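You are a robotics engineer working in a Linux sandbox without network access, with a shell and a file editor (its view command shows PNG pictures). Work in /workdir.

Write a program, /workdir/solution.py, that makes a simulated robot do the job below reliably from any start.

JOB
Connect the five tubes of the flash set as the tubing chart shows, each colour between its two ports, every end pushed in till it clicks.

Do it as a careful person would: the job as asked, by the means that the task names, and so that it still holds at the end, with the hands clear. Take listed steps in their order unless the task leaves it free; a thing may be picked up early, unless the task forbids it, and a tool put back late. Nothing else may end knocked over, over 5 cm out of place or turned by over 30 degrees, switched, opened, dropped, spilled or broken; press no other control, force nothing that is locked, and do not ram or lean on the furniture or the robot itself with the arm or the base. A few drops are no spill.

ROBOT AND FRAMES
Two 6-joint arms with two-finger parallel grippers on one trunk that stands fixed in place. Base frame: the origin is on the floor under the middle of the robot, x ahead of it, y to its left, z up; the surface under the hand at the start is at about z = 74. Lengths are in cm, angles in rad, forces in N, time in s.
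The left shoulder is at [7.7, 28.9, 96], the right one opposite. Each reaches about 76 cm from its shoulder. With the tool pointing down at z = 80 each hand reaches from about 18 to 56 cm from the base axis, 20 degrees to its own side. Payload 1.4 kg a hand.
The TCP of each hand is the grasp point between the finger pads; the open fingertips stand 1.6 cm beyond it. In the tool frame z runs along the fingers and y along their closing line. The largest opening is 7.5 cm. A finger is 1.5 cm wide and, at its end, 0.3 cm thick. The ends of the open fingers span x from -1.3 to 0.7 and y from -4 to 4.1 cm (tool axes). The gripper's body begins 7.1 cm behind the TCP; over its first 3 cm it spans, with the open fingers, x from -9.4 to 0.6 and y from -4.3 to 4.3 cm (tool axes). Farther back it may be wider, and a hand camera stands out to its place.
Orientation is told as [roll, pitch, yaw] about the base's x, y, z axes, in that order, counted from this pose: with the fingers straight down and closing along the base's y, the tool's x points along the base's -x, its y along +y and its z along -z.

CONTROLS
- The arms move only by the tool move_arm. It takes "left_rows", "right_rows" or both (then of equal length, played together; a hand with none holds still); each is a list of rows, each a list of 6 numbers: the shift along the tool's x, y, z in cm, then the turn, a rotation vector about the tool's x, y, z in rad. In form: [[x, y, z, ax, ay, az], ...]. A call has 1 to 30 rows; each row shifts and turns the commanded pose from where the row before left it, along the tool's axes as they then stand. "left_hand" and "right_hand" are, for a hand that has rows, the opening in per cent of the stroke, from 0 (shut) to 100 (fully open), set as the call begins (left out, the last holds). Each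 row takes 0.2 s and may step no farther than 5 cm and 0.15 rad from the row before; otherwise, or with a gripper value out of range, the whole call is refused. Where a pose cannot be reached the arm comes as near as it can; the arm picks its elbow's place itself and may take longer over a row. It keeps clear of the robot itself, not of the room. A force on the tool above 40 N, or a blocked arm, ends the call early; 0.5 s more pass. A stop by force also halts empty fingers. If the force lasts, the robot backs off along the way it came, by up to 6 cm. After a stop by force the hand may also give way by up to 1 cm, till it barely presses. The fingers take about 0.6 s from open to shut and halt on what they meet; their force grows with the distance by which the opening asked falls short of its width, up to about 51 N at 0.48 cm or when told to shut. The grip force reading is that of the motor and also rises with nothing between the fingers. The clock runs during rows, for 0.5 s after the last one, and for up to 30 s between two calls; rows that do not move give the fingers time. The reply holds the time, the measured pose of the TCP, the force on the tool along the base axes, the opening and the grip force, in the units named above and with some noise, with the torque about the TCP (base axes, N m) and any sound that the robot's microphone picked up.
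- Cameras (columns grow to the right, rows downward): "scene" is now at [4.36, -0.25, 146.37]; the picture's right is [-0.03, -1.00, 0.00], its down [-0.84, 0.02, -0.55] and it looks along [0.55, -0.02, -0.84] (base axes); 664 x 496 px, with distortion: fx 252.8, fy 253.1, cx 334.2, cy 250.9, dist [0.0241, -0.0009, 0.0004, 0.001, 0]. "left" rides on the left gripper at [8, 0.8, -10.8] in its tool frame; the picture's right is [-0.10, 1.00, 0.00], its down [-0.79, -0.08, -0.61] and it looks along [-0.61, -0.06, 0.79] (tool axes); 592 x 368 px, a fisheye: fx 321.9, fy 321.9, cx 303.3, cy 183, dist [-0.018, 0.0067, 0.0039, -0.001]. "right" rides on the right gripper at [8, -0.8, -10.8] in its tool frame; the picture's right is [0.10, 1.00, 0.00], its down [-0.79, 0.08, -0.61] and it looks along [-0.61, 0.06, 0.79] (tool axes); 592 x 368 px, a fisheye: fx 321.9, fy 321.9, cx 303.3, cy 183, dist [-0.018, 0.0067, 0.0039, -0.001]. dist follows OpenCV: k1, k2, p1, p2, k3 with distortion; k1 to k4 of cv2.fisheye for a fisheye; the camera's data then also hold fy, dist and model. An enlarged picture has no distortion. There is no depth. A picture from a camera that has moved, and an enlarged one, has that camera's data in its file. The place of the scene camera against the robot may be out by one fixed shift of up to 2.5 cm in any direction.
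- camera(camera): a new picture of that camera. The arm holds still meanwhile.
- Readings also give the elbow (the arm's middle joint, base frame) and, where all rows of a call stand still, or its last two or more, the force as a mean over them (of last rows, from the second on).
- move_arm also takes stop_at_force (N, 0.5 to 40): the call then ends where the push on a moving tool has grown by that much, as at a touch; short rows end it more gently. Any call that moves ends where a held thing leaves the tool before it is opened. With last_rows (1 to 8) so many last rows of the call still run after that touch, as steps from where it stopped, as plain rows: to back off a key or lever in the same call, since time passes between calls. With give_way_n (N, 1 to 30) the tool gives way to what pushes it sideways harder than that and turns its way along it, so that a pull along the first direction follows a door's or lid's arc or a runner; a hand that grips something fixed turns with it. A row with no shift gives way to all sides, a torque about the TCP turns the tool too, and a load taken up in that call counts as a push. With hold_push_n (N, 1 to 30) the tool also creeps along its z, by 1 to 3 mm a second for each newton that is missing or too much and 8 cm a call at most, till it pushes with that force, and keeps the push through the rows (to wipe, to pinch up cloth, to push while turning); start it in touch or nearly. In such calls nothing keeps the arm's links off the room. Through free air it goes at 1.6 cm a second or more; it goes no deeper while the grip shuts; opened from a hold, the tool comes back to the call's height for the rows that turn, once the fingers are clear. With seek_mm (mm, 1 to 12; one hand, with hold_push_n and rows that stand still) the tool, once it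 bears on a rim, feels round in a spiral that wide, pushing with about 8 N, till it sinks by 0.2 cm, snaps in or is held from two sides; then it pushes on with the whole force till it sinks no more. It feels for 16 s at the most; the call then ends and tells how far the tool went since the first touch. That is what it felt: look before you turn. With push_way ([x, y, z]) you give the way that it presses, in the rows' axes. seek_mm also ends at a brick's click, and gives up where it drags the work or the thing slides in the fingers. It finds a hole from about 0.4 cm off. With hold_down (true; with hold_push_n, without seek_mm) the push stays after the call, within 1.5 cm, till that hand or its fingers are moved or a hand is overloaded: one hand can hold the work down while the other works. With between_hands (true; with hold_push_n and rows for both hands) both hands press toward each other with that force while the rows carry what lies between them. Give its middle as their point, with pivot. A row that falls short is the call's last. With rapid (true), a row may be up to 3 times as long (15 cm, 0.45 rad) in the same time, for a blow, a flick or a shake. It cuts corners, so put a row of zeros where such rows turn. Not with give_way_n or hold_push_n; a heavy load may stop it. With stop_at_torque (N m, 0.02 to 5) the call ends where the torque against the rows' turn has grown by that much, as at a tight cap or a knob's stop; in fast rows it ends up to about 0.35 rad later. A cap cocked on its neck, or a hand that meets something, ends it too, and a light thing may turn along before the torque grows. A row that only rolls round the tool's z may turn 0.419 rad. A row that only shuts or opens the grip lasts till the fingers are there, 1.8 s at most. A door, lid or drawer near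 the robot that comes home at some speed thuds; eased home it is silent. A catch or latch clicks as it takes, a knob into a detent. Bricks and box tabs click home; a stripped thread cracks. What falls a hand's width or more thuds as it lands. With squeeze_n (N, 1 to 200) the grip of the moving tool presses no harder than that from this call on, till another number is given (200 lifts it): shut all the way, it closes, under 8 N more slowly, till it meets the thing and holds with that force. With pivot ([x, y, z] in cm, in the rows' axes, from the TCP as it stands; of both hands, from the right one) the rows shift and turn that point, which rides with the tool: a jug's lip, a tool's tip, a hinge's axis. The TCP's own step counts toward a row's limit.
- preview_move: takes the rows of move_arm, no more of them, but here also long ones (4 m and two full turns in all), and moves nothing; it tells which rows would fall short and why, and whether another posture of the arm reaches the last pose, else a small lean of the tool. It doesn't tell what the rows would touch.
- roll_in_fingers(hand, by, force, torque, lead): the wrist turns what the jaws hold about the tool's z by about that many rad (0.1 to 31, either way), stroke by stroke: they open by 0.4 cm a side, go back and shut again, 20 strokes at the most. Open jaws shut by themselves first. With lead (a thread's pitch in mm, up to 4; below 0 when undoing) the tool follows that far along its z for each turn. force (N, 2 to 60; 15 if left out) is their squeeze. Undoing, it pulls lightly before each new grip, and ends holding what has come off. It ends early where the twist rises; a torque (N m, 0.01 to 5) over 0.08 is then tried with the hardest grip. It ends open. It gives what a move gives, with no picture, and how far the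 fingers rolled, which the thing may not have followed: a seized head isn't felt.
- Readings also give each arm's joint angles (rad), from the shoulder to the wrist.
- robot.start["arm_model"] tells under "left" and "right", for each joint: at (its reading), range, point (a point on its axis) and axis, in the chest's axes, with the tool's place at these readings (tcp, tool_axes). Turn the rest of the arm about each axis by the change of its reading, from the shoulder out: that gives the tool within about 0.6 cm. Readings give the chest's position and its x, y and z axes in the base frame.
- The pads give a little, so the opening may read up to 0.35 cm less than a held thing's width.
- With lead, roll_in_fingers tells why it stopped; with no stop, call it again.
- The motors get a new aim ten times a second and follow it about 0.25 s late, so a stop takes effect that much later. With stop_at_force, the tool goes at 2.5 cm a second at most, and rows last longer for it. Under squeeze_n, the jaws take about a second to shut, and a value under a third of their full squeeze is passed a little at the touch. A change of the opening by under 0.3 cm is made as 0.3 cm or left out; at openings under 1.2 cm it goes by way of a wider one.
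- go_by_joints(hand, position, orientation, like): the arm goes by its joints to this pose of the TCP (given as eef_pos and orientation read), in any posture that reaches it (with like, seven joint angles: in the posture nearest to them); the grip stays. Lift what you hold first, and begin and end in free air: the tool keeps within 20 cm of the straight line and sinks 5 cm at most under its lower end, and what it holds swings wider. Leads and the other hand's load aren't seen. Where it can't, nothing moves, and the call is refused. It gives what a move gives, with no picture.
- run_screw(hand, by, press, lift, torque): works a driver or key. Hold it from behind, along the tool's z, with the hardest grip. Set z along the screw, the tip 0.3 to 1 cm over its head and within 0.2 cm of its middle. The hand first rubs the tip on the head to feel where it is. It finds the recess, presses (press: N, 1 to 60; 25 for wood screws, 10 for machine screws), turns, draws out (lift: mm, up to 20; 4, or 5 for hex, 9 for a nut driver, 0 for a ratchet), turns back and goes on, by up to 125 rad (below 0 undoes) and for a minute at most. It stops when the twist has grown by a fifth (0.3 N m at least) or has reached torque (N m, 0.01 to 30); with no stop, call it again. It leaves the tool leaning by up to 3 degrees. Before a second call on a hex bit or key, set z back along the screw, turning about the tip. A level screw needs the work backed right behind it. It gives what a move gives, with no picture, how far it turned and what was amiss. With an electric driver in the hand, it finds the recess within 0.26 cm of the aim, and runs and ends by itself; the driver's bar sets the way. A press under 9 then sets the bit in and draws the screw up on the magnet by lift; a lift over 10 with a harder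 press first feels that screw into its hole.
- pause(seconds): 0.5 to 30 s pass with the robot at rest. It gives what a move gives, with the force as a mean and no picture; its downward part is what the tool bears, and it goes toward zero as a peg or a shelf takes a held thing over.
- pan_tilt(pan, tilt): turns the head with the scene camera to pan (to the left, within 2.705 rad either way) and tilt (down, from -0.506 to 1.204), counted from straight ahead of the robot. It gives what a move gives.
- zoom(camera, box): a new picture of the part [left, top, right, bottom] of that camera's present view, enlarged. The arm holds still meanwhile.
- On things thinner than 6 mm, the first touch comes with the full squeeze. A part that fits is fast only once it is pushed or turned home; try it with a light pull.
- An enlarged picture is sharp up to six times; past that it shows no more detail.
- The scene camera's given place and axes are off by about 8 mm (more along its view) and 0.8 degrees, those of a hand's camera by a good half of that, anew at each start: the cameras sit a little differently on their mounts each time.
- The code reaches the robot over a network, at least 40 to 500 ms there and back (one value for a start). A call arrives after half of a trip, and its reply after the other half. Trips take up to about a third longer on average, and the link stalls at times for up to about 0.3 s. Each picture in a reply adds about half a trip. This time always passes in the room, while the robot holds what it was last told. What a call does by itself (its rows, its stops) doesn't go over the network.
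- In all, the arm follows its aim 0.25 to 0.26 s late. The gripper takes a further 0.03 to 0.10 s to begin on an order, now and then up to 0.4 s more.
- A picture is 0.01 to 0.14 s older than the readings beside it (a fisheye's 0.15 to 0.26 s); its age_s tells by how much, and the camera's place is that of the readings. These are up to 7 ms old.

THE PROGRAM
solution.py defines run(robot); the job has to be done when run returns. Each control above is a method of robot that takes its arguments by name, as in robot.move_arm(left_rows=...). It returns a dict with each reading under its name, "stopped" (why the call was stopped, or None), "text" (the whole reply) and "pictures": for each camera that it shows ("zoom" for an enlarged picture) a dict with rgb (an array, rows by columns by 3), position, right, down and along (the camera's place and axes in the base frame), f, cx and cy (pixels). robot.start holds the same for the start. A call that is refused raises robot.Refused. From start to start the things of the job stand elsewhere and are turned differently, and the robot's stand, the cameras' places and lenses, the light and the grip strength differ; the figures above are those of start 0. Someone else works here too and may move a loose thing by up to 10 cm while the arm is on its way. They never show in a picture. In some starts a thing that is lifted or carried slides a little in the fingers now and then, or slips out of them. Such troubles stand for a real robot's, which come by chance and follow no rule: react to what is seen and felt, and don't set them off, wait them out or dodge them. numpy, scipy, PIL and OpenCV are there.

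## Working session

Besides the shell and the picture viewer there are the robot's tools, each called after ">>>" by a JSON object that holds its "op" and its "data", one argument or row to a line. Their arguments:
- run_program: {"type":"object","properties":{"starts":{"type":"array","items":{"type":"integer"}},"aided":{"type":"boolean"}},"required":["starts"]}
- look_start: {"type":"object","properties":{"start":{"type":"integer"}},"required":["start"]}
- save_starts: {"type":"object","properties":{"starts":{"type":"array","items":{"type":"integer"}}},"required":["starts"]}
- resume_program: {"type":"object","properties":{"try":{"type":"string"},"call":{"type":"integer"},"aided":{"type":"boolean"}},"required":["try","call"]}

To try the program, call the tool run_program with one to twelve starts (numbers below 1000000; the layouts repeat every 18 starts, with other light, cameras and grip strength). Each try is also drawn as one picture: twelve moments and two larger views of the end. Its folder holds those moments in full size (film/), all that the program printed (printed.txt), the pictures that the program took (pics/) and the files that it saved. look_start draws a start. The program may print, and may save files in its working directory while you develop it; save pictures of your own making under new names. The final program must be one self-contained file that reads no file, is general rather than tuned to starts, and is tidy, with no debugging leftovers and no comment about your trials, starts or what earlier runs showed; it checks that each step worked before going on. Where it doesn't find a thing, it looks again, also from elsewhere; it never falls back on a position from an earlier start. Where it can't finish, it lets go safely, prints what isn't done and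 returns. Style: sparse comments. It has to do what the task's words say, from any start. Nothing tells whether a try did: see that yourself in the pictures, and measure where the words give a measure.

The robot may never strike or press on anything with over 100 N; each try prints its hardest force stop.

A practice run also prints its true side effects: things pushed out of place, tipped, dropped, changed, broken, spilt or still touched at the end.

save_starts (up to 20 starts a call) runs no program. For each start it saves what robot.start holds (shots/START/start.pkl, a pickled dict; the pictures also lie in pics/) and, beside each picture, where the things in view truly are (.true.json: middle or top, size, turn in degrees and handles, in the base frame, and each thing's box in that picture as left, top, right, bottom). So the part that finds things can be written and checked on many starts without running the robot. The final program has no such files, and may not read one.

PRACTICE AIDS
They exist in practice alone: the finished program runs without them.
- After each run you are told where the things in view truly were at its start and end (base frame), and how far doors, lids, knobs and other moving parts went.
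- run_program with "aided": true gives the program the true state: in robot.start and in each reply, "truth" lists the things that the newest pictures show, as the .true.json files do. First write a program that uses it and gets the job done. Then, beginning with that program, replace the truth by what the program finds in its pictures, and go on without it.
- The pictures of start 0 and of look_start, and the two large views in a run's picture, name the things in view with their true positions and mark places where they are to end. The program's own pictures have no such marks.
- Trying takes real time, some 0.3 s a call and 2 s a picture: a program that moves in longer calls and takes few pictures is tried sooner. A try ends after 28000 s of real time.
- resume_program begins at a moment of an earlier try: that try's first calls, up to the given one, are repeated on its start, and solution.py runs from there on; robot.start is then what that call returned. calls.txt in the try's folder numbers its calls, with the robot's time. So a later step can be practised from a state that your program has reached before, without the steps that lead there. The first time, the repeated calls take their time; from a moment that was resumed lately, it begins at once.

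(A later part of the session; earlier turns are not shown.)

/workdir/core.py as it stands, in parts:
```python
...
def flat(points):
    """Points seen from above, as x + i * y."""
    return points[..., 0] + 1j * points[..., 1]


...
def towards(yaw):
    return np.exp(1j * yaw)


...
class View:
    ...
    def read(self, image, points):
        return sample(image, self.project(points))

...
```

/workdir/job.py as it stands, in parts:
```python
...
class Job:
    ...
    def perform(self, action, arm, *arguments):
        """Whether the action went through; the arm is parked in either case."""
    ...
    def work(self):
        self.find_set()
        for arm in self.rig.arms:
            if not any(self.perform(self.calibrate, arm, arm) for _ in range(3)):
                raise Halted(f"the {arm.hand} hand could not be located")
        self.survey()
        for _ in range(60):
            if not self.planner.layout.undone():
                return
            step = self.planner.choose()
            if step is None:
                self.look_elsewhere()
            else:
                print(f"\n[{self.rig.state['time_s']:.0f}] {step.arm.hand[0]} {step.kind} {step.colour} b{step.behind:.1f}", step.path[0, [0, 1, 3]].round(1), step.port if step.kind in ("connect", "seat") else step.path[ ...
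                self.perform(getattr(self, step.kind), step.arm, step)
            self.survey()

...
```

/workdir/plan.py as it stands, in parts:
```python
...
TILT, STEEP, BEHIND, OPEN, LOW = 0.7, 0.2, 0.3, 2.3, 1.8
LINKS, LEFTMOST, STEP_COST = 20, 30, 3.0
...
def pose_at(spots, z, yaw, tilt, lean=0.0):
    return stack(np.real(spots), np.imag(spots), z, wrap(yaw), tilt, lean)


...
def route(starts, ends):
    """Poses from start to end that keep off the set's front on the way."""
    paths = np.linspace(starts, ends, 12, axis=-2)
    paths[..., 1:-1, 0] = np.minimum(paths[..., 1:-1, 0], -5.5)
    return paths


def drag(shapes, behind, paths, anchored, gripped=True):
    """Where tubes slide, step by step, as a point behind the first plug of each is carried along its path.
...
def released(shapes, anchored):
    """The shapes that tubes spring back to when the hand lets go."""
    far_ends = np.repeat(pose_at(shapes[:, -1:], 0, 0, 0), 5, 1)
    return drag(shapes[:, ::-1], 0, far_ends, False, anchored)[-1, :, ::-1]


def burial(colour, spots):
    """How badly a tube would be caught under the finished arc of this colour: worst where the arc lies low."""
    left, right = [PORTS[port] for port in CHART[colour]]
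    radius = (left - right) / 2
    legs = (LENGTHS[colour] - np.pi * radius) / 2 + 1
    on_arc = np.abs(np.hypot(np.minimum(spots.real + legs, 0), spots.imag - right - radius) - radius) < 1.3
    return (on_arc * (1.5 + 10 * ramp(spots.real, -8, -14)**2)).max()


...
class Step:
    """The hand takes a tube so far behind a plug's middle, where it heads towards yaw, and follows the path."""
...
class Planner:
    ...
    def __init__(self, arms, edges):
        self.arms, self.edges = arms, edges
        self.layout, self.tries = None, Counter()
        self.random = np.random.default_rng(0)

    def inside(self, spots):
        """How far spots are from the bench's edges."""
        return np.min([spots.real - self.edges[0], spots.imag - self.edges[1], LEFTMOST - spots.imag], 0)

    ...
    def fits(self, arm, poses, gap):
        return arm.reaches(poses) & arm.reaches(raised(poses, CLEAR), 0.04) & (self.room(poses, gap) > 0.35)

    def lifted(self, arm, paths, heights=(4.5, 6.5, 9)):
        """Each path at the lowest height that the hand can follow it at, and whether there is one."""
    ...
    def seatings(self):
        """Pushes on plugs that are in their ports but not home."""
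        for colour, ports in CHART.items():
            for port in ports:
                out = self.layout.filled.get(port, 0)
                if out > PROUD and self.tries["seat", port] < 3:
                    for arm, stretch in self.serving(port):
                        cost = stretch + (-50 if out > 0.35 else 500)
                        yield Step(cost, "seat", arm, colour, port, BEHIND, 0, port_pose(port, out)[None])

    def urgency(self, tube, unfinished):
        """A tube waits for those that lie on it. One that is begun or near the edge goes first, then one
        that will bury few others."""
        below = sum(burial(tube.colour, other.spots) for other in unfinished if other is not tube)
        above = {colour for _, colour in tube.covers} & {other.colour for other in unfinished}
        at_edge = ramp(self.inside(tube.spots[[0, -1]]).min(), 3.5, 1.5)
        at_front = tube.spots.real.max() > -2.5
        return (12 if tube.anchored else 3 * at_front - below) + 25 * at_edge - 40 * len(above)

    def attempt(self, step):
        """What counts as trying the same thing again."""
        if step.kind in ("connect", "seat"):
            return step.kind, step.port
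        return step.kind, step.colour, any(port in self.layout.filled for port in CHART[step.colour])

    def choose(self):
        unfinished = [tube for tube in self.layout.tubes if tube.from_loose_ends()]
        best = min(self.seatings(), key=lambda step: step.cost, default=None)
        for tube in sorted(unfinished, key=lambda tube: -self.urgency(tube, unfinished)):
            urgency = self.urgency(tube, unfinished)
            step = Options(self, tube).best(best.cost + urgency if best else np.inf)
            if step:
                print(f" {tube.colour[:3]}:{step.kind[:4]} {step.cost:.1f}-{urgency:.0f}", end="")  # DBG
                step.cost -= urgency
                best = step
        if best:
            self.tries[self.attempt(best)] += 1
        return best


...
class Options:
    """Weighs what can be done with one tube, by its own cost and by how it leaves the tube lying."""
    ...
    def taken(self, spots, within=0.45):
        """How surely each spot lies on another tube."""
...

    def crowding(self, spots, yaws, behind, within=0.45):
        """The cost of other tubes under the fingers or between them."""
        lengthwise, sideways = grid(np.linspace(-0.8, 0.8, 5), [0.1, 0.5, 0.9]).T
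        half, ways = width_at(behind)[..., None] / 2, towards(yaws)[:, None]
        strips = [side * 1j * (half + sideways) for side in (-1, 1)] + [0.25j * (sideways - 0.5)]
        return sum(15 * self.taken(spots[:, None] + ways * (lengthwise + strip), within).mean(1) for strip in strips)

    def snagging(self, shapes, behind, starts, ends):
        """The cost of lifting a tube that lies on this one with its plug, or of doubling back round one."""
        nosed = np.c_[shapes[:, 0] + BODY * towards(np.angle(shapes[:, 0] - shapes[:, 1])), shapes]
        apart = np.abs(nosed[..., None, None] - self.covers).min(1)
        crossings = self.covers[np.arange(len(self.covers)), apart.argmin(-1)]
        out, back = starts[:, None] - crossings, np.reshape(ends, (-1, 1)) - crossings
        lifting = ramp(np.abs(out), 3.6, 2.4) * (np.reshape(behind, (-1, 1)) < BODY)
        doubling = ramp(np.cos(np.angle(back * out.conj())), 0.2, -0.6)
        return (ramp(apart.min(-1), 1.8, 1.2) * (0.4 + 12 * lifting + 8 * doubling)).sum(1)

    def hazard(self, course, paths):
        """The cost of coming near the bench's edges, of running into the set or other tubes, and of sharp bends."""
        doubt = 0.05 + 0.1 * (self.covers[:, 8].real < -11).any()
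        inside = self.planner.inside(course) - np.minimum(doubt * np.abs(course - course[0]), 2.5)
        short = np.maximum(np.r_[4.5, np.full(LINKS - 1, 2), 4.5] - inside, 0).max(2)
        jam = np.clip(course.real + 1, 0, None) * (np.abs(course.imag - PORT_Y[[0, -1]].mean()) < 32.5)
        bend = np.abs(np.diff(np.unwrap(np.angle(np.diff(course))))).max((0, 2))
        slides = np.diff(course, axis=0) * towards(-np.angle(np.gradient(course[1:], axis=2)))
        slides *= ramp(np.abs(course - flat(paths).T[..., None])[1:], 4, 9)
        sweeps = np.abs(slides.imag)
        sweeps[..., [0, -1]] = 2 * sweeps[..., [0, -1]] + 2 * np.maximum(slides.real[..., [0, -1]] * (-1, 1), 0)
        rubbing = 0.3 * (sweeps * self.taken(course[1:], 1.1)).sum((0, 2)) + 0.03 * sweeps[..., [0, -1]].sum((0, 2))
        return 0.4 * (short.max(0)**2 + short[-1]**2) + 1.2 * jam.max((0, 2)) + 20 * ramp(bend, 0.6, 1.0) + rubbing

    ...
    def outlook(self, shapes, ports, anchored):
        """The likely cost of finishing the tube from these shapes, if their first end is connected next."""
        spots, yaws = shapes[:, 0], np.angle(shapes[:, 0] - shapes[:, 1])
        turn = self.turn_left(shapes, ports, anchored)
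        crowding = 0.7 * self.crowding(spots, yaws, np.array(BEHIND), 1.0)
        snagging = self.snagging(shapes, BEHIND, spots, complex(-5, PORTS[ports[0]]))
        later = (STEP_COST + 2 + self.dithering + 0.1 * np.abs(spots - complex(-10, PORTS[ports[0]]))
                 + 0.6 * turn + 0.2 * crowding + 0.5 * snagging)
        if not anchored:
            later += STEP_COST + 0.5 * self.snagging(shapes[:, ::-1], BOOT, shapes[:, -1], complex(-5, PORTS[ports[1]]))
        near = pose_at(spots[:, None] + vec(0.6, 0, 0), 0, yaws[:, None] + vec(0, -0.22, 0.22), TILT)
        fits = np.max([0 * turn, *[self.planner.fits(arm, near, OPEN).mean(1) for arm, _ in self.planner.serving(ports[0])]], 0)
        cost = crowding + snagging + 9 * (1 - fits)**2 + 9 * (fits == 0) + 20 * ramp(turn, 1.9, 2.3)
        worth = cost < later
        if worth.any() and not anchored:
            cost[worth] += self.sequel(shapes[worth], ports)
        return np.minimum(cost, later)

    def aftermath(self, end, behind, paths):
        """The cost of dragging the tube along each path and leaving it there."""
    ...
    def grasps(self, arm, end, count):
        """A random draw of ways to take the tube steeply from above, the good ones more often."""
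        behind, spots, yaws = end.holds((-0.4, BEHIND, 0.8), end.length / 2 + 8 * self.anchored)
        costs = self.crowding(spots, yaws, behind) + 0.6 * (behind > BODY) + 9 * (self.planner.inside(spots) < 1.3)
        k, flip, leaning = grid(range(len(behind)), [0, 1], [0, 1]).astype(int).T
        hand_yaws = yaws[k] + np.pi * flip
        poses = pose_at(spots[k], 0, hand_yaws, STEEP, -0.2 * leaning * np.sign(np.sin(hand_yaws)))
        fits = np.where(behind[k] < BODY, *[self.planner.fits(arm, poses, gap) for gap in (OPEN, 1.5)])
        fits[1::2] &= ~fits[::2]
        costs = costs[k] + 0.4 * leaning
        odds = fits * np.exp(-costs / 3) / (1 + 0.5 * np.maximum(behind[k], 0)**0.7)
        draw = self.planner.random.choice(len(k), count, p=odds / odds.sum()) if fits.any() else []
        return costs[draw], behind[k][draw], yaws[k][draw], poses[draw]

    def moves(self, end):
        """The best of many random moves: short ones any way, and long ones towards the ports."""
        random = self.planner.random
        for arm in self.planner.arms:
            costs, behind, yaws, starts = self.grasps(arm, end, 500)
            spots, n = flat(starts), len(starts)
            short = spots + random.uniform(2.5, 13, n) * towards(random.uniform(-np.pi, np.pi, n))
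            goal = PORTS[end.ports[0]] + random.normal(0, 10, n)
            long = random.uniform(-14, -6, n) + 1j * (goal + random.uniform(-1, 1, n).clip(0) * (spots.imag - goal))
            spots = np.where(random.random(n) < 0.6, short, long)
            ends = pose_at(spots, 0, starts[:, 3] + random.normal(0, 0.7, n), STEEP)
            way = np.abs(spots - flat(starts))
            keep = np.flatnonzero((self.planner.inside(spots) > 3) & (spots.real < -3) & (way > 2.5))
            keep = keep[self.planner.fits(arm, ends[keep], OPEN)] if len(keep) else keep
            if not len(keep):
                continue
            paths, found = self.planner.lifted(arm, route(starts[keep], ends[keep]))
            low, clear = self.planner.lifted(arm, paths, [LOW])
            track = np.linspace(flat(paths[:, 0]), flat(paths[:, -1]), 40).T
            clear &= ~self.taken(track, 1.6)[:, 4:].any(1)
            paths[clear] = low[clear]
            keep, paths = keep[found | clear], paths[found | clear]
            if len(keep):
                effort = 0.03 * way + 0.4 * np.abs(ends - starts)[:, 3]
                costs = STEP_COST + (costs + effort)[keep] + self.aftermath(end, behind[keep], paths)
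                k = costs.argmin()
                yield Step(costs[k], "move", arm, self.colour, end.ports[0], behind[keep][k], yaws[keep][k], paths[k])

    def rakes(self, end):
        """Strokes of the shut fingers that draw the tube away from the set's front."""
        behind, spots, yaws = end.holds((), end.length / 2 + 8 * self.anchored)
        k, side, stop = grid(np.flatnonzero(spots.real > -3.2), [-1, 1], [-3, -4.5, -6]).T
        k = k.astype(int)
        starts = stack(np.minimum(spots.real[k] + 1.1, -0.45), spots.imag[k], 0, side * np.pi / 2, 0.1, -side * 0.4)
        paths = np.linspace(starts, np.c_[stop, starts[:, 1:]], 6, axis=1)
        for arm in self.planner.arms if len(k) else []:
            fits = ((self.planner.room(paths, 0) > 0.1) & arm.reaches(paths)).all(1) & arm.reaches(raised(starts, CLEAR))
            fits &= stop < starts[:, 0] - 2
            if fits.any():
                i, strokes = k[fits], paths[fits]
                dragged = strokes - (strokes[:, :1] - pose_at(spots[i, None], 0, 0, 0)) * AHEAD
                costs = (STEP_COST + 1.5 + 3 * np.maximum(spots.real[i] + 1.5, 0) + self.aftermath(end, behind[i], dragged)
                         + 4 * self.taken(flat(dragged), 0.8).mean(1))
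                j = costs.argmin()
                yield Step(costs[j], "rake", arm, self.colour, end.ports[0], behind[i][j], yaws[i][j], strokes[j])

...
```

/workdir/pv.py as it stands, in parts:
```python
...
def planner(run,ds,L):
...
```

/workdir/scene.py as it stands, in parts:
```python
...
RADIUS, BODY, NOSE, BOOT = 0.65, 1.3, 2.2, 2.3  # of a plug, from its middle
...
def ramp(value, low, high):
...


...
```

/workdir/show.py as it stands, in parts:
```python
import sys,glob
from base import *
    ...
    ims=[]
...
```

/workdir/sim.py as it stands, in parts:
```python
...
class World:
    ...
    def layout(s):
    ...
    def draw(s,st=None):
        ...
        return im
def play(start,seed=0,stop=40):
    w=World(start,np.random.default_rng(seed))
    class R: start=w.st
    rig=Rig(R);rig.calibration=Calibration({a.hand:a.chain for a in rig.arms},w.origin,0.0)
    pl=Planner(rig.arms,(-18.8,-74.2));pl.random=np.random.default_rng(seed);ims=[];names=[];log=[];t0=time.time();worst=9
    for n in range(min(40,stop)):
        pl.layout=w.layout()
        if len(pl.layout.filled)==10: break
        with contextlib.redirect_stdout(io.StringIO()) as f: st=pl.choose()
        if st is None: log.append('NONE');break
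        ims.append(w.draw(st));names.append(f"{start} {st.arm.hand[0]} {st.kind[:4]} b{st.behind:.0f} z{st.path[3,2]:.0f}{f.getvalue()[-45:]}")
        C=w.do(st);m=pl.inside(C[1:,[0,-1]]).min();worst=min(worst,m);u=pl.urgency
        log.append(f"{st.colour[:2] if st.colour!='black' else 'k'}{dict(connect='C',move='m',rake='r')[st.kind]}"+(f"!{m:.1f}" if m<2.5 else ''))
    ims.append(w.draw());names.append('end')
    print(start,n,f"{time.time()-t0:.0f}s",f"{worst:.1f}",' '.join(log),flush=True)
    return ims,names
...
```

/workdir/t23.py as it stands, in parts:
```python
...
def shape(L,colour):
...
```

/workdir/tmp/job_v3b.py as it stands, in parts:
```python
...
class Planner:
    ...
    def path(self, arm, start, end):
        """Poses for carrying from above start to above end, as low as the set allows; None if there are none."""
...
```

View /workdir/tmp/m.png

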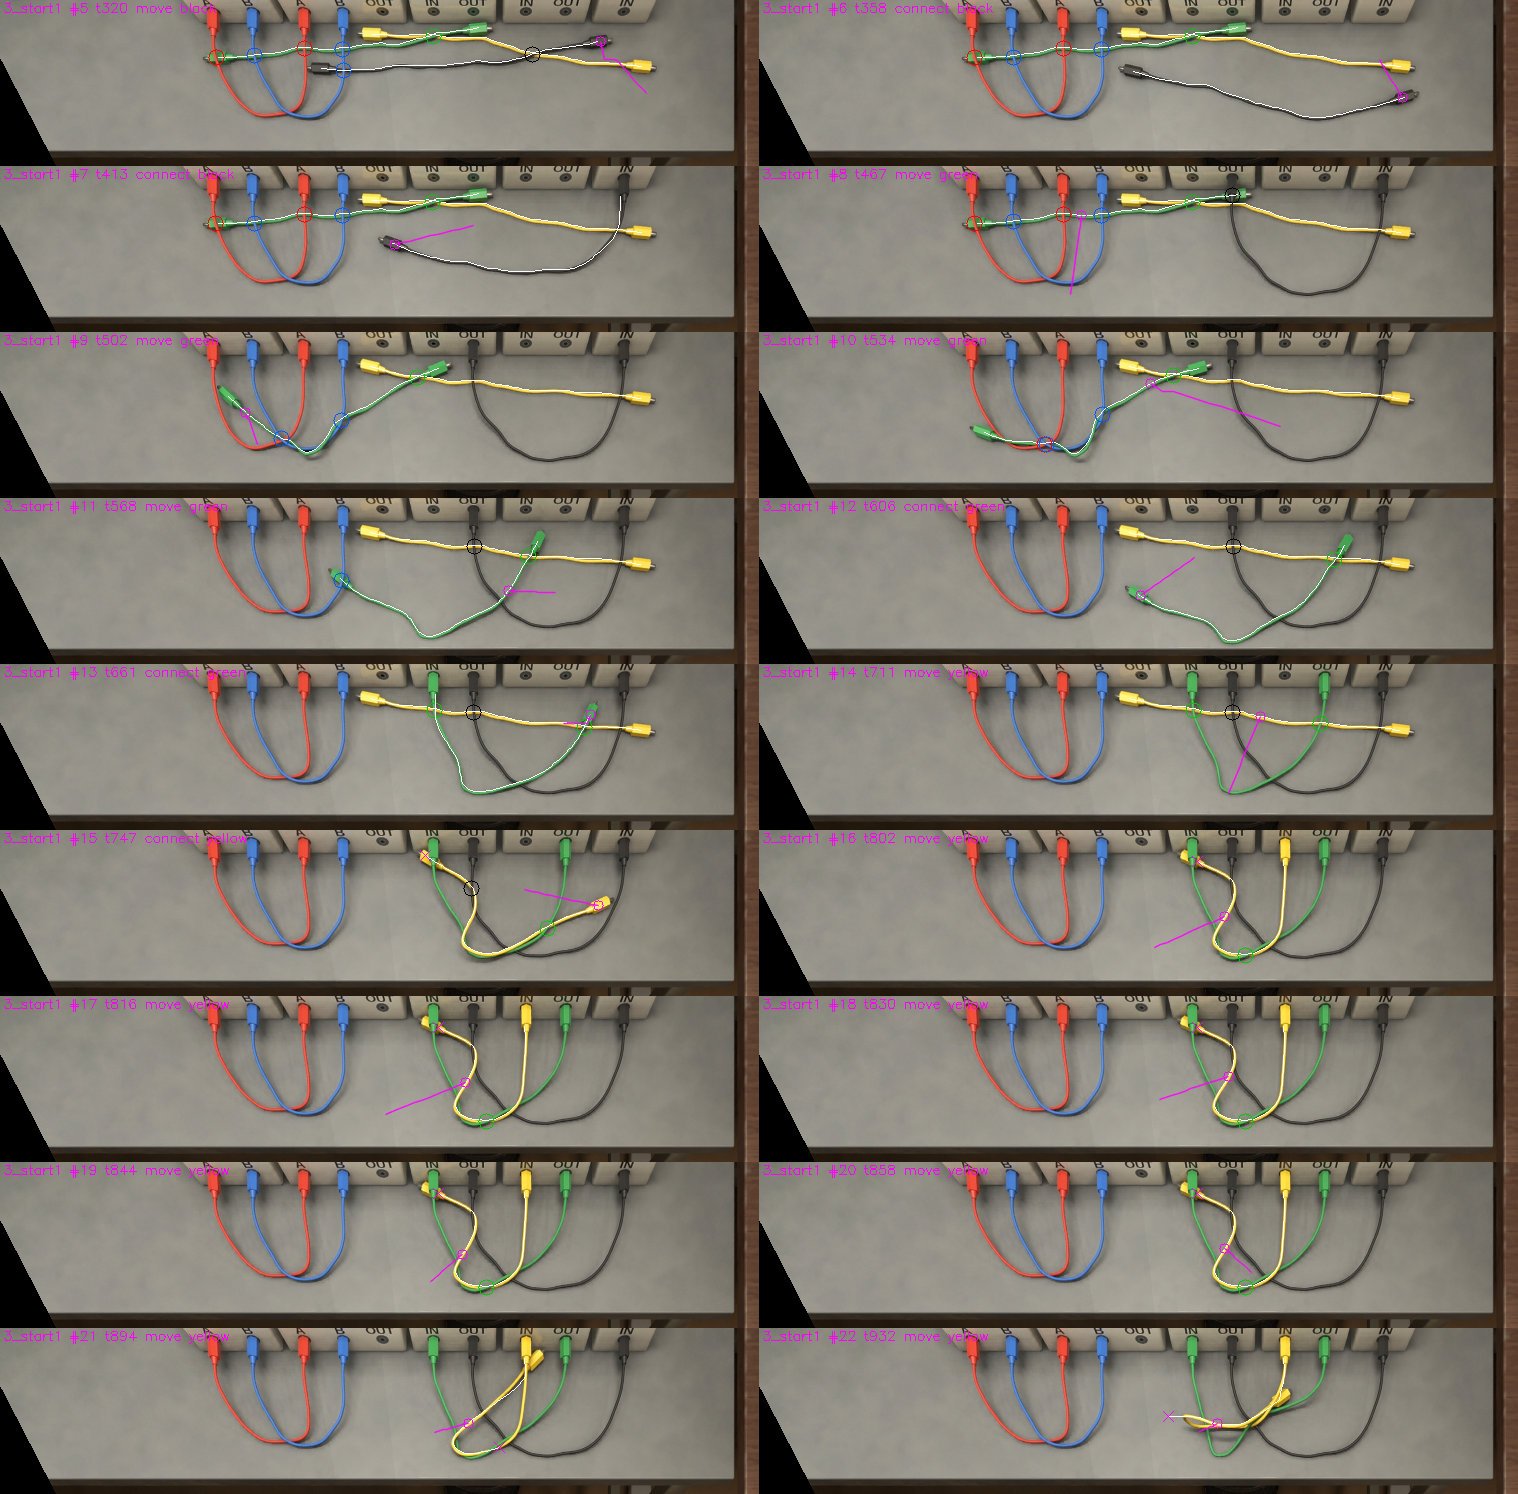

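```bash
cd /workdir; python pv.py -t 013_start0 9 19 1 013_start8 13 18 1 013_start7 11 16 1
```

```text
(no output)
```

View /workdir/tmp/m.png

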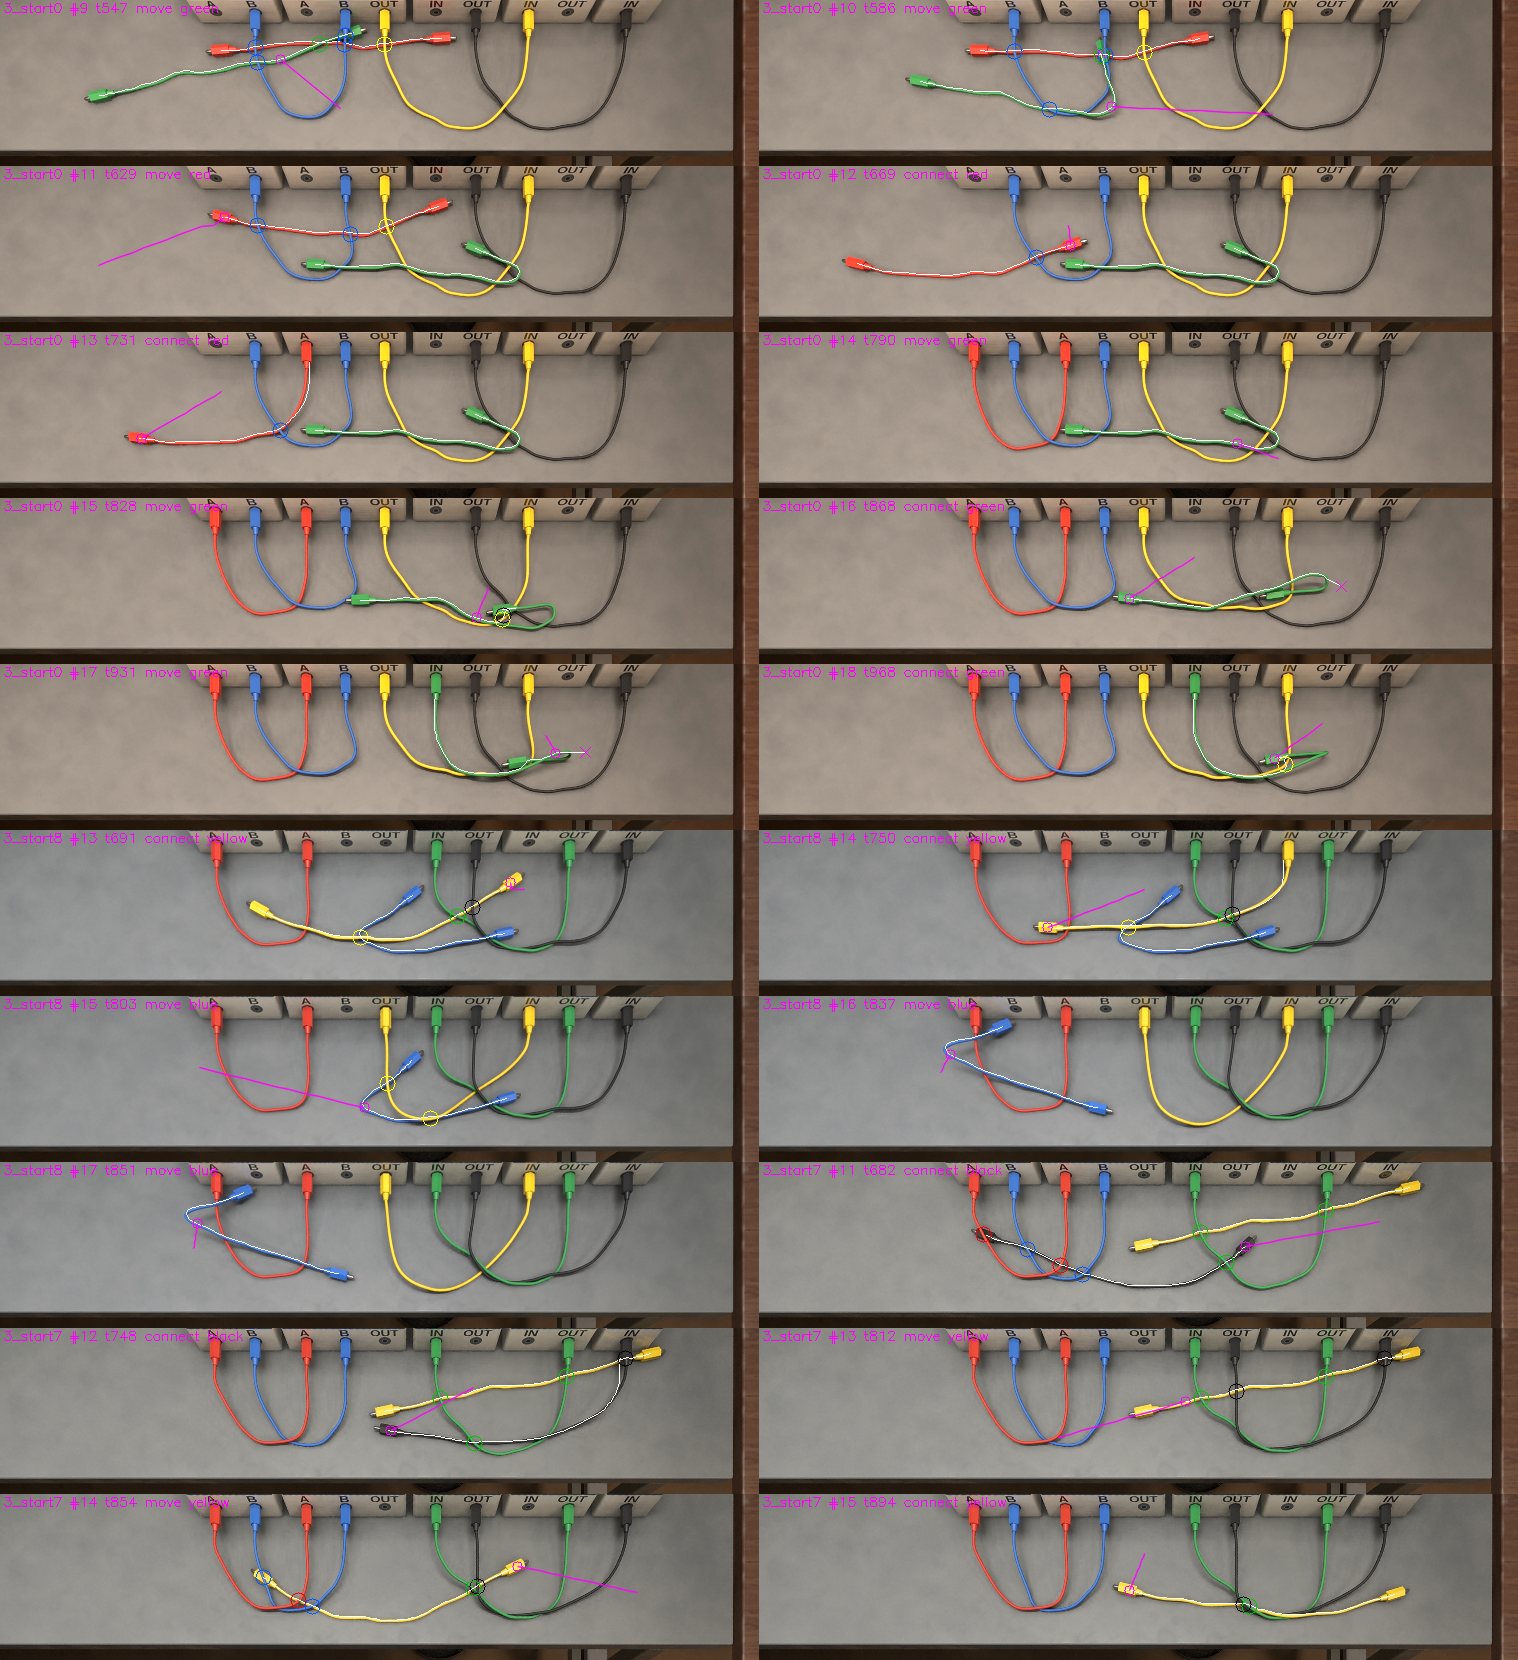

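```bash
cd /workdir; python - <<'E'
s=open('plan.py').read()
def rep(a,b):
    global s
    assert s.count(a)==1,(a,s.count(a));s=s.replace(a,b)
def between(a,b,new):
    global s
    i,j=s.index(a),s.index(b);s=s[:i]+new+s[j:]
rep("(1.5 + 10 * ramp(spots.real, -8, -14)**2)","(1.5 + 10 * ramp(spots.real, -8, -14)**2 + 4 * ramp(spots.real, -3.5, -2))")
rep("worst where the arc lies low.","worst where the arc lies low, and at the set.")
rep("3 * at_front - below","8 * at_front - below")
rep("tube.spots.real.max() > -2.5","ramp(tube.spots.real[tube.spots.imag > MODULES[-1][1]].max(initial=-9), -3.5, -2)")
rep('''        doubling = ramp(np.cos(np.angle(back * out.conj())), 0.2, -0.6)
        return (ramp(apart.min(-1), 1.8, 1.2) * (0.4 + 12 * lifting + 8 * doubling)).sum(1)
''','''        doubling = ramp((back * towards(-np.angle(out))).real, -1, -15)
        return (ramp(apart.min(-1), 1.8, 1.2) * (0.5 + 12 * lifting + 8 * doubling)).sum(1)
''')
rep('''        bend = np.abs(np.diff(np.unwrap(np.angle(np.diff(course))))).max((0, 2))
''','''        bends = np.abs(np.diff(np.unwrap(np.angle(np.diff(course)))))
        kink = (bends - np.maximum(bends[0].max(-1, keepdims=True), 0.42)).clip(0).max((0, 2))
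''')
rep("20 * ramp(bend, 0.6, 1.0)","25 * kink")
rep("+ 0.6 * turn + 0.2 * crowding + 0.5 * snagging)","+ 0.6 * turn + 0.2 * crowding + 0.6 * snagging)")
rep("STEP_COST + 0.5 * self.snagging(","STEP_COST + 0.6 * self.snagging(")
rep('''        self.layout, self.tries = None, Counter()
''','''        self.layout, self.tries, self.misses = None, Counter(), []
''')
rep('''        return sum(15 * self.taken(spots[:, None] + ways * (lengthwise + strip), within).mean(1) for strip in strips)
''','''        missed = 4 * (np.abs(spots[:, None] - np.array(self.planner.misses)) < 2.5).sum(1)
        return missed + sum(15 * self.taken(spots[:, None] + ways * (lengthwise + strip), within).mean(1) for strip in strips)
''')
rep('"""The cost of other tubes under the fingers or between them."""','"""The cost of other tubes under the fingers or between them, and of having missed there before."""')
rep("+ 0.6 * (behind > BODY) +","+ 1.5 * (behind > BODY) +")
between('''    def moves(self, end):''','''    def rakes(self''','''    def moves(self, end):
        """The best of many random moves. A tube kinks where it is held, so only a plug is carried far."""
        random = self.planner.random
        for arm in self.planner.arms:
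            costs, behind, yaws, starts = self.grasps(arm, end, 600)
            spots, n, by_tube = flat(starts), len(starts), behind > BODY
            near = random.uniform(2.5, np.where(by_tube, 9, 14)) * towards(random.uniform(-np.pi, np.pi, n))
            far = random.uniform(-14, -6, n) + 1j * (spots.imag + random.normal(0, 25, n)) - spots
            shifts = np.where(by_tube | (random.random(n) < 0.4), near, far)
            twists = random.normal(0, np.where(by_tube, 0.25, 0.7))
            ends = pose_at(spots + shifts, 0, starts[:, 3] + twists, STEEP)
            sideways = np.abs((shifts * towards(-yaws)).imag)
            costs = (STEP_COST + costs + 0.02 * np.abs(shifts) + 0.4 * np.abs(twists)
                     + by_tube * (0.15 * np.abs(shifts) + 0.1 * sideways**2 + 2 * np.abs(twists)))
            keep = (self.planner.inside(flat(ends)) > 3) & (ends[:, 0] < -3) & (np.abs(shifts) > 2.5)
            keep = np.flatnonzero(keep & self.planner.fits(arm, ends, OPEN))
            paths, found = self.planner.lifted(arm, route(starts[keep], ends[keep]))
            low, clear = self.planner.lifted(arm, paths, [LOW])
            track = np.linspace(spots[keep], flat(ends[keep]), 40).T
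            clear &= ~(self.taken(track, 1.6) * (track.real > -10))[:, 4:].any(1)
            paths[clear] = low[clear]
            costs[keep] += 3 * (by_tube[keep] & ~clear)
            keep, paths = keep[found | clear], paths[found | clear]
            if len(keep):
                costs = costs[keep] + self.aftermath(end, behind[keep], paths)
                k = costs.argmin()
                yield Step(costs[k], "move", arm, self.colour, end.ports[0], behind[keep][k], yaws[keep][k], paths[k])

''')
rep("(1 + 0.5 * np.maximum(behind[k], 0)**0.7)","(1 + 2 * np.maximum(behind[k] - 1, 0)**0.5)")
open('plan.py','w').write(s)
s=open('job.py').read()
rep('''                self.perform(getattr(self, step.kind), step.arm, step)
''','''                done = self.perform(getattr(self, step.kind), step.arm, step)
                self.planner.misses = [] if done else [*self.planner.misses, flat(step.path[0])]
''')
open('job.py','w').write(s)
s=open('sim.py').read()
rep('''log.append(f"{st.colour[:2] if st.colour!='black' else 'k'}{dict(connect='C',move='m',rake='r')[st.kind]}"''','''log.append(f"{st.colour[:1] if st.colour!='black' else 'k'}{dict(connect='C',move='m' if st.behind<BODY else 't',rake='r')[st.kind]}"+(f"{cost:.0f}" if cost>9 else '')''')
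rep("        ims.append(w.draw(st));","        cost=float(f.getvalue().split()[-1].split('-')[0])\n        ims.append(w.draw(st));")
open('sim.py','w').write(s)
E
cat > simall.sh <<'E'
export OMP_NUM_THREADS=1 OPENBLAS_NUM_THREADS=1; (python sim.py 0 1 2 3 4 5 6 7 8 > tmp/a.txt 2>&1 & python sim.py 9 10 11 12 13 14 15 16 17 > tmp/b.txt 2>&1; wait); cat tmp/a.txt tmp/b.txt
E
bash simall.sh
```

```text
0 17 39s 4.0 bm bC bC ym11 yC yC km10 kC kC gm24 rm17 rC rC gm28 gt26 gC gC
1 19 23s 4.2 rC rC bm bC bC gt29 gr29 gt32 gm26 ym13 yr17 ym yC yC gC20 gC km15 kC kC
2 17 40s 3.3 km kr bm16 ym13 yr15 rC rC yC yC bm14 bC bC kC kC gm10 gC gC
3 15 36s 2.3 yC!2.3 yC rm11 rC rC gm11 gC gC bm19 bC bC km32 kC14 kt10 kC
4 15 45s 3.5 rC rC ym yC yC km13 kC kC gm15 gC gC bm31 bm12 bC bC
5 18 54s 3.2 rm ym13 yr16 ym12 yC yC rm rC rC gC11 gC bm10 bC bC km19 kC11 km kC
6 14 27s 4.0 bm ym yC yC bC bC km15 kC kC gm16 rC rC gC9 gC
7 16 37s 3.2 bm gm gC gC rm11 ym13 rC rC yC yC bC bC kt38 km19 kC10 kC
8 20 34s 4.1 rC rC ym10 yC yC gm12 gC10 gC km24 km18 kC10 kC bm31 bm21 br26 br25 bm25 bm19 bC bC
9 16 46s 3.5 rm rC rC ym15 yC yC bm12 km10 kC kC bC bt bC gm12 gC gC
10 22 62s 4.2 rC rC km11 kC kC ym11 gm20 gr18 gm18 gr21 gm21 gr24 gC12 gC ym19 bt23 bC9 bC ym18 ym17 yC yC
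11 18 44s 2.3 rm rC rC bm9 gm gC gC bm bC bC kt20 km20 kC kC ym20 yC17!2.3 ym10 yC
12 20 51s 5.0 km16 rm9 rC rC km kC kC yt19 yr18 gm11 gC gm gC yr23 ym20 yC12 yC bm24 bC bC
13 21 72s 3.2 rm gC gC rC rC ym17 yr16 ym17 yr19 ym19 km10 kC kC yr23 ym23 yC11 yC bt30 bm14 bC11 bC
14 19 41s 3.2 gm rm rC rC gC gC yr15 km15 bm22 kC kC ym14 yC yC br35 bt30 bt22 bC bC
15 14 30s 2.6 rC rC ym yC yC km10 kC kC gm19 bm12 bC bC gC10 gC
16 14 28s 2.9 rC rC gm bm gC gC bC bC kr20 kC13 kC ym16 yC11 yC
17 29 56s 2.2 ym16!2.2 rC rC bm bC bC yr17 ym18 km kC kC ym24 yr22 yr24 ym23 gm14 gC gC ym28 yr30 ym31 yr32 ym34 yr35 ym36 yr38 yt34 yC11 yC
```

```bash
cd /workdir; export OMP_NUM_THREADS=1 OPENBLAS_NUM_THREADS=1; python sim.py 17:0:11:23 10:0:5:14 13:0:5:11 0:0:9:15
```

```text
17 22 50s 2.2 ym16!2.2 rC rC bm bC bC yr17 ym18 km kC kC ym24 yr22 yr24 ym23 gm14 gC gC ym28 yr30 ym31 yr32 ym34
10 13 44s 5.0 rC rC km11 kC kC ym11 gm20 gr18 gm18 gr21 gm21 gr24 gC12 gC
13 10 36s 3.6 rm gC gC rC rC ym17 yr16 ym17 yr19 ym19 km10
0 14 35s 4.0 bm bC bC ym11 yC yC km10 kC kC gm24 rm17 rC rC gm28 gt26
```

View /workdir/tmp/m.png

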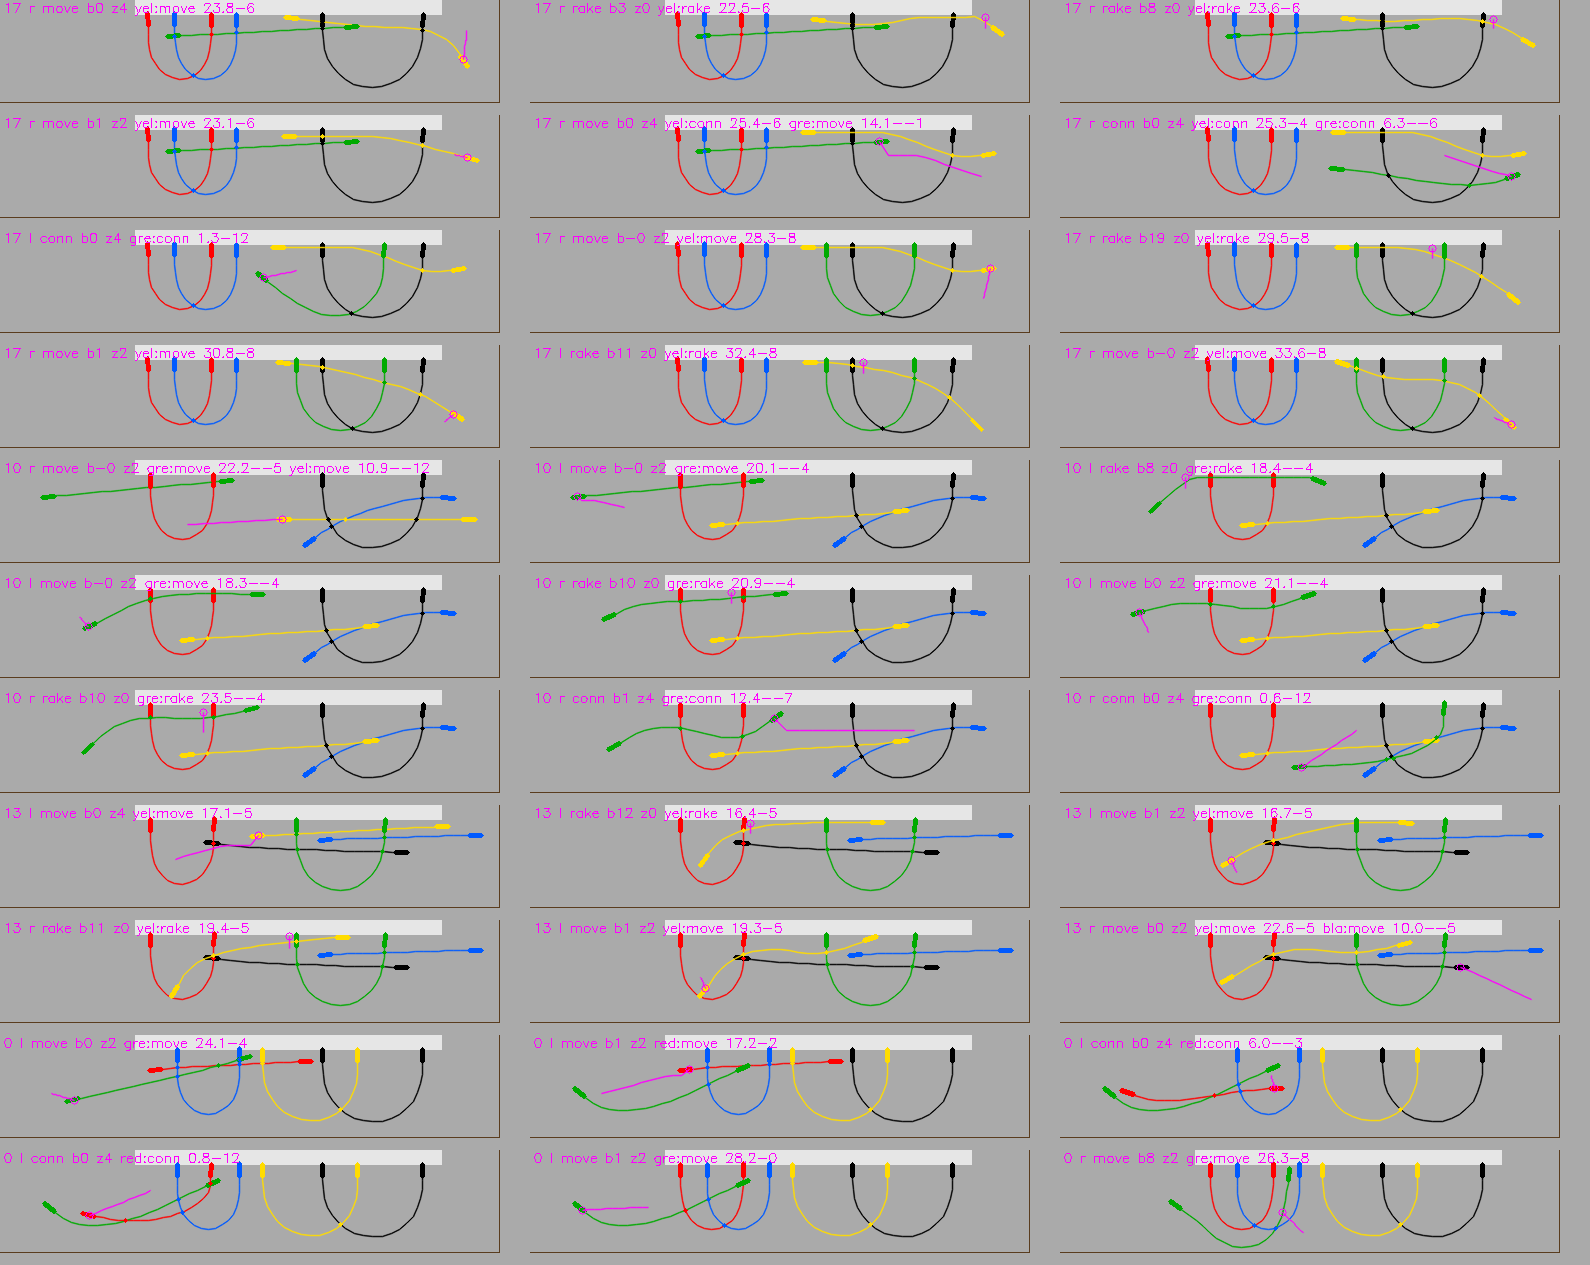

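```bash
cd /workdir; python - <<'E'
s=open('plan.py').read()
def rep(a,b):
    global s
    assert s.count(a)==1,(a,s.count(a));s=s.replace(a,b)
def between(a,b,new):
    global s
    i,j=s.index(a),s.index(b);s=s[:i]+new+s[j:]
rep('''                 + 0.6 * turn + 0.2 * crowding + 0.6 * snagging)
        if not anchored:
            later += STEP_COST + 0.6 * self.snagging(shapes[:, ::-1], BOOT, shapes[:, -1], complex(-5, PORTS[ports[1]]))
''','''                 + 0.6 * turn + 0.3 * crowding + 0.6 * snagging + 6 * ramp(spots.real, -5.5, -0.7))
        if not anchored:
            later += (STEP_COST + 3 * ramp(shapes[:, -1].real, -5.5, -0.7)
                      + 0.5 * self.snagging(shapes[:, ::-1], BOOT, shapes[:, -1], complex(-5, PORTS[ports[1]])))
''')
rep("+ 0.03 * sweeps[..., [0, -1]].sum((0, 2))","+ 0.1 * rams.sum((0, 2))")
rep('''        sweeps[..., [0, -1]] = 2 * sweeps[..., [0, -1]] + 2 * np.maximum(slides.real[..., [0, -1]] * (-1, 1), 0)
''','''        rams = 2 * np.maximum(slides.real[..., [0, -1]] * (-1, 1), 0)
        sweeps[..., [0, -1]] = 2 * sweeps[..., [0, -1]] + rams
''')
rep('return step.kind, step.colour, any(','return "move", step.colour, any(')
rep('''            urgency = self.urgency(tube, unfinished)
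''','''            urgency = 4 * self.urgency(tube, unfinished)
''')
rep("stretch + (-50 if out > 0.35 else 500)","stretch + (-999 if out > 0.35 else 999)")
open('plan.py','w').write(s)
E
bash simall.sh
```

```text
0 20 42s 4.6 ym12 yC yC gm18 bm9 km kC kC gm22 bC bt bC gm30 gt31 rm13 rC rC gm31 gC gC
1 17 20s 3.8 rC rC bm bC bC gt34 gr35 ym14 ym yC yC gm25 gC gC km15 kC kC
2 17 26s 3.3 km br17 yr18 yC13 yr yC gm rC rC bm9 bC bC gC gC kt16 kC kC
3 16 27s 2.3 yC!2.3 yC rm11 rC rC bm16 km22 km19 kC kC gm9 gC gC bm10 bC bC
4 15 43s 3.8 ym yC yC km12 rC rC kC kC gm14 gC9 gC bm28 bm15 bC bC
5 15 40s 3.6 yr15 rm yC yC rC rC gC11 gC bm14 bC bC km19 km15 kC kC
6 16 37s 4.0 bm ym yC yC km13 kt12 kC kC bC bC gm16 rC rC gm10 gC gC
7 16 47s 3.2 bm gm rm11 ym9 rC rC yC yC gC gC km25 km20 bC bC kC kC
8 19 43s 4.7 ym10 yC yC rC rC gm10 gC gC km23 km20 bm26 kC16 kC bm36 bm37 bm20 bm14 bC bC
9 17 30s 3.3 ym15 ym yC yC rm rC rC bm11 km11 kC kC gm13 gC gC bm bC bC
10 15 31s 3.1 rC rC km11 kC kC gt22 gC gC ym17 bt19 bC10 bC ym18 yC12 yC
11 19 45s 3.2 rm rC rC bm9 km15 kt15 gm gC gC ym19 kC11 kC bm bC bC ym23 ym21 yC10 yC
12 17 40s 4.3 km16 rm rC rC km kC kC yr20 gm11 gC gC ym20 yC13 yC bm26 bC bC
13 20 54s 3.7 ym17 rm rC rC ym19 ym21 ym23 bm11 bC bC yC yC gm18 gm gC gm gC km16 kC10 kC
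14 19 45s 4.2 gm bm21 bm22 rm rC rC gC gC yr18 bm23 km19 bC bC km14 kC14 kC ym16 yC12 yC
15 17 40s 2.9 ym9 yC yC rC rC gm22 gm14 gC gC km15 kC km kC bt26 bm12 bC bC
16 18 42s 2.9 gm rC rC bm10 kr24 km13 bC bC kC kC gC11 gC ym16 ym18 ym21 yC16 yt yC
17 23 49s 2.2 ym21!2.2 ym22 ym24 ym27 ym30 yr28 rC rC bm bC!2.4 bC gm18 gm15 gm16 gC gC yt35 yC10 yC km15 kt15 kC kC
```

```bash
cd /workdir; python - <<'E'
s=open('sim.py').read()
s=s.replace('''        ims.append(w.draw(st));names.append(f"{start} {st.arm.hand[0]} {st.kind[:4]} b{st.behind:.0f} z{st.path[3,2]:.0f}{f.getvalue()[-45:]}")''','''        ims.append(w.draw(st));names.append(f"{start} {st.arm.hand[0]} {st.kind[:4]} b{st.behind:.0f} z{st.path[3,2]:.0f} c{cost:.0f} "+explain(pl,st))''')
s=s.replace("def play(",'''def explain(pl,st):
    if st.kind!='move': return ''
    o=Options(pl,next(t for t in pl.layout.tubes if t.colour==st.colour));e=next(e for e in o.ends if e.ports[0]==st.port)
    b=np.array([st.behind]);P=st.path[None];C=drag(e.shape[None],b,P,o.anchored);C[-1]=released(C[-1],o.anchored)
    return f"crowd{o.crowding(flat(P[:,0]),np.array([st.yaw]),b)[0]:.0f} haz{o.hazard(C,P)[0]:.0f} snag{o.snagging(e.shape[None],b,*flat(P[:,[0,-1]]).T)[0]:.0f} out{o.outlook(C[-1],e.ports,o.anchored)[0]:.0f}/{0 if o.anchored else o.outlook(C[-1,:,::-1],e.ports[::-1],False)[0]:.0f}"
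def play(''')
open('sim.py','w').write(s)
E
export OMP_NUM_THREADS=1 OPENBLAS_NUM_THREADS=1; python sim.py 17:0:0:6 4:0:11:14 0:0:3:6 0:0:12:15 1:0:5:8 8:0:8:17 16:0:12:15
```

```text
17 5 12s 2.2 ym21!2.2 ym22 ym24 ym27 ym30 yr28
4 13 32s 3.8 ym yC yC km12 rC rC kC kC gm14 gC9 gC bm28 bm15 bC
0 5 14s 4.8 ym12 yC yC gm18 bm9 km
0 14 24s 4.6 ym12 yC yC gm18 bm9 km kC kC gm22 bC bt bC gm30 gt31 rm13
1 7 5s 3.8 rC rC bm bC bC gt34 gr35 ym14
8 16 33s 4.7 ym10 yC yC rC rC gm10 gC gC km23 km20 bm26 kC16 kC bm36 bm37 bm20 bm14
16 14 27s 2.9 gm rC rC bm10 kr24 km13 bC bC kC kC gC11 gC ym16 ym18 ym21
```

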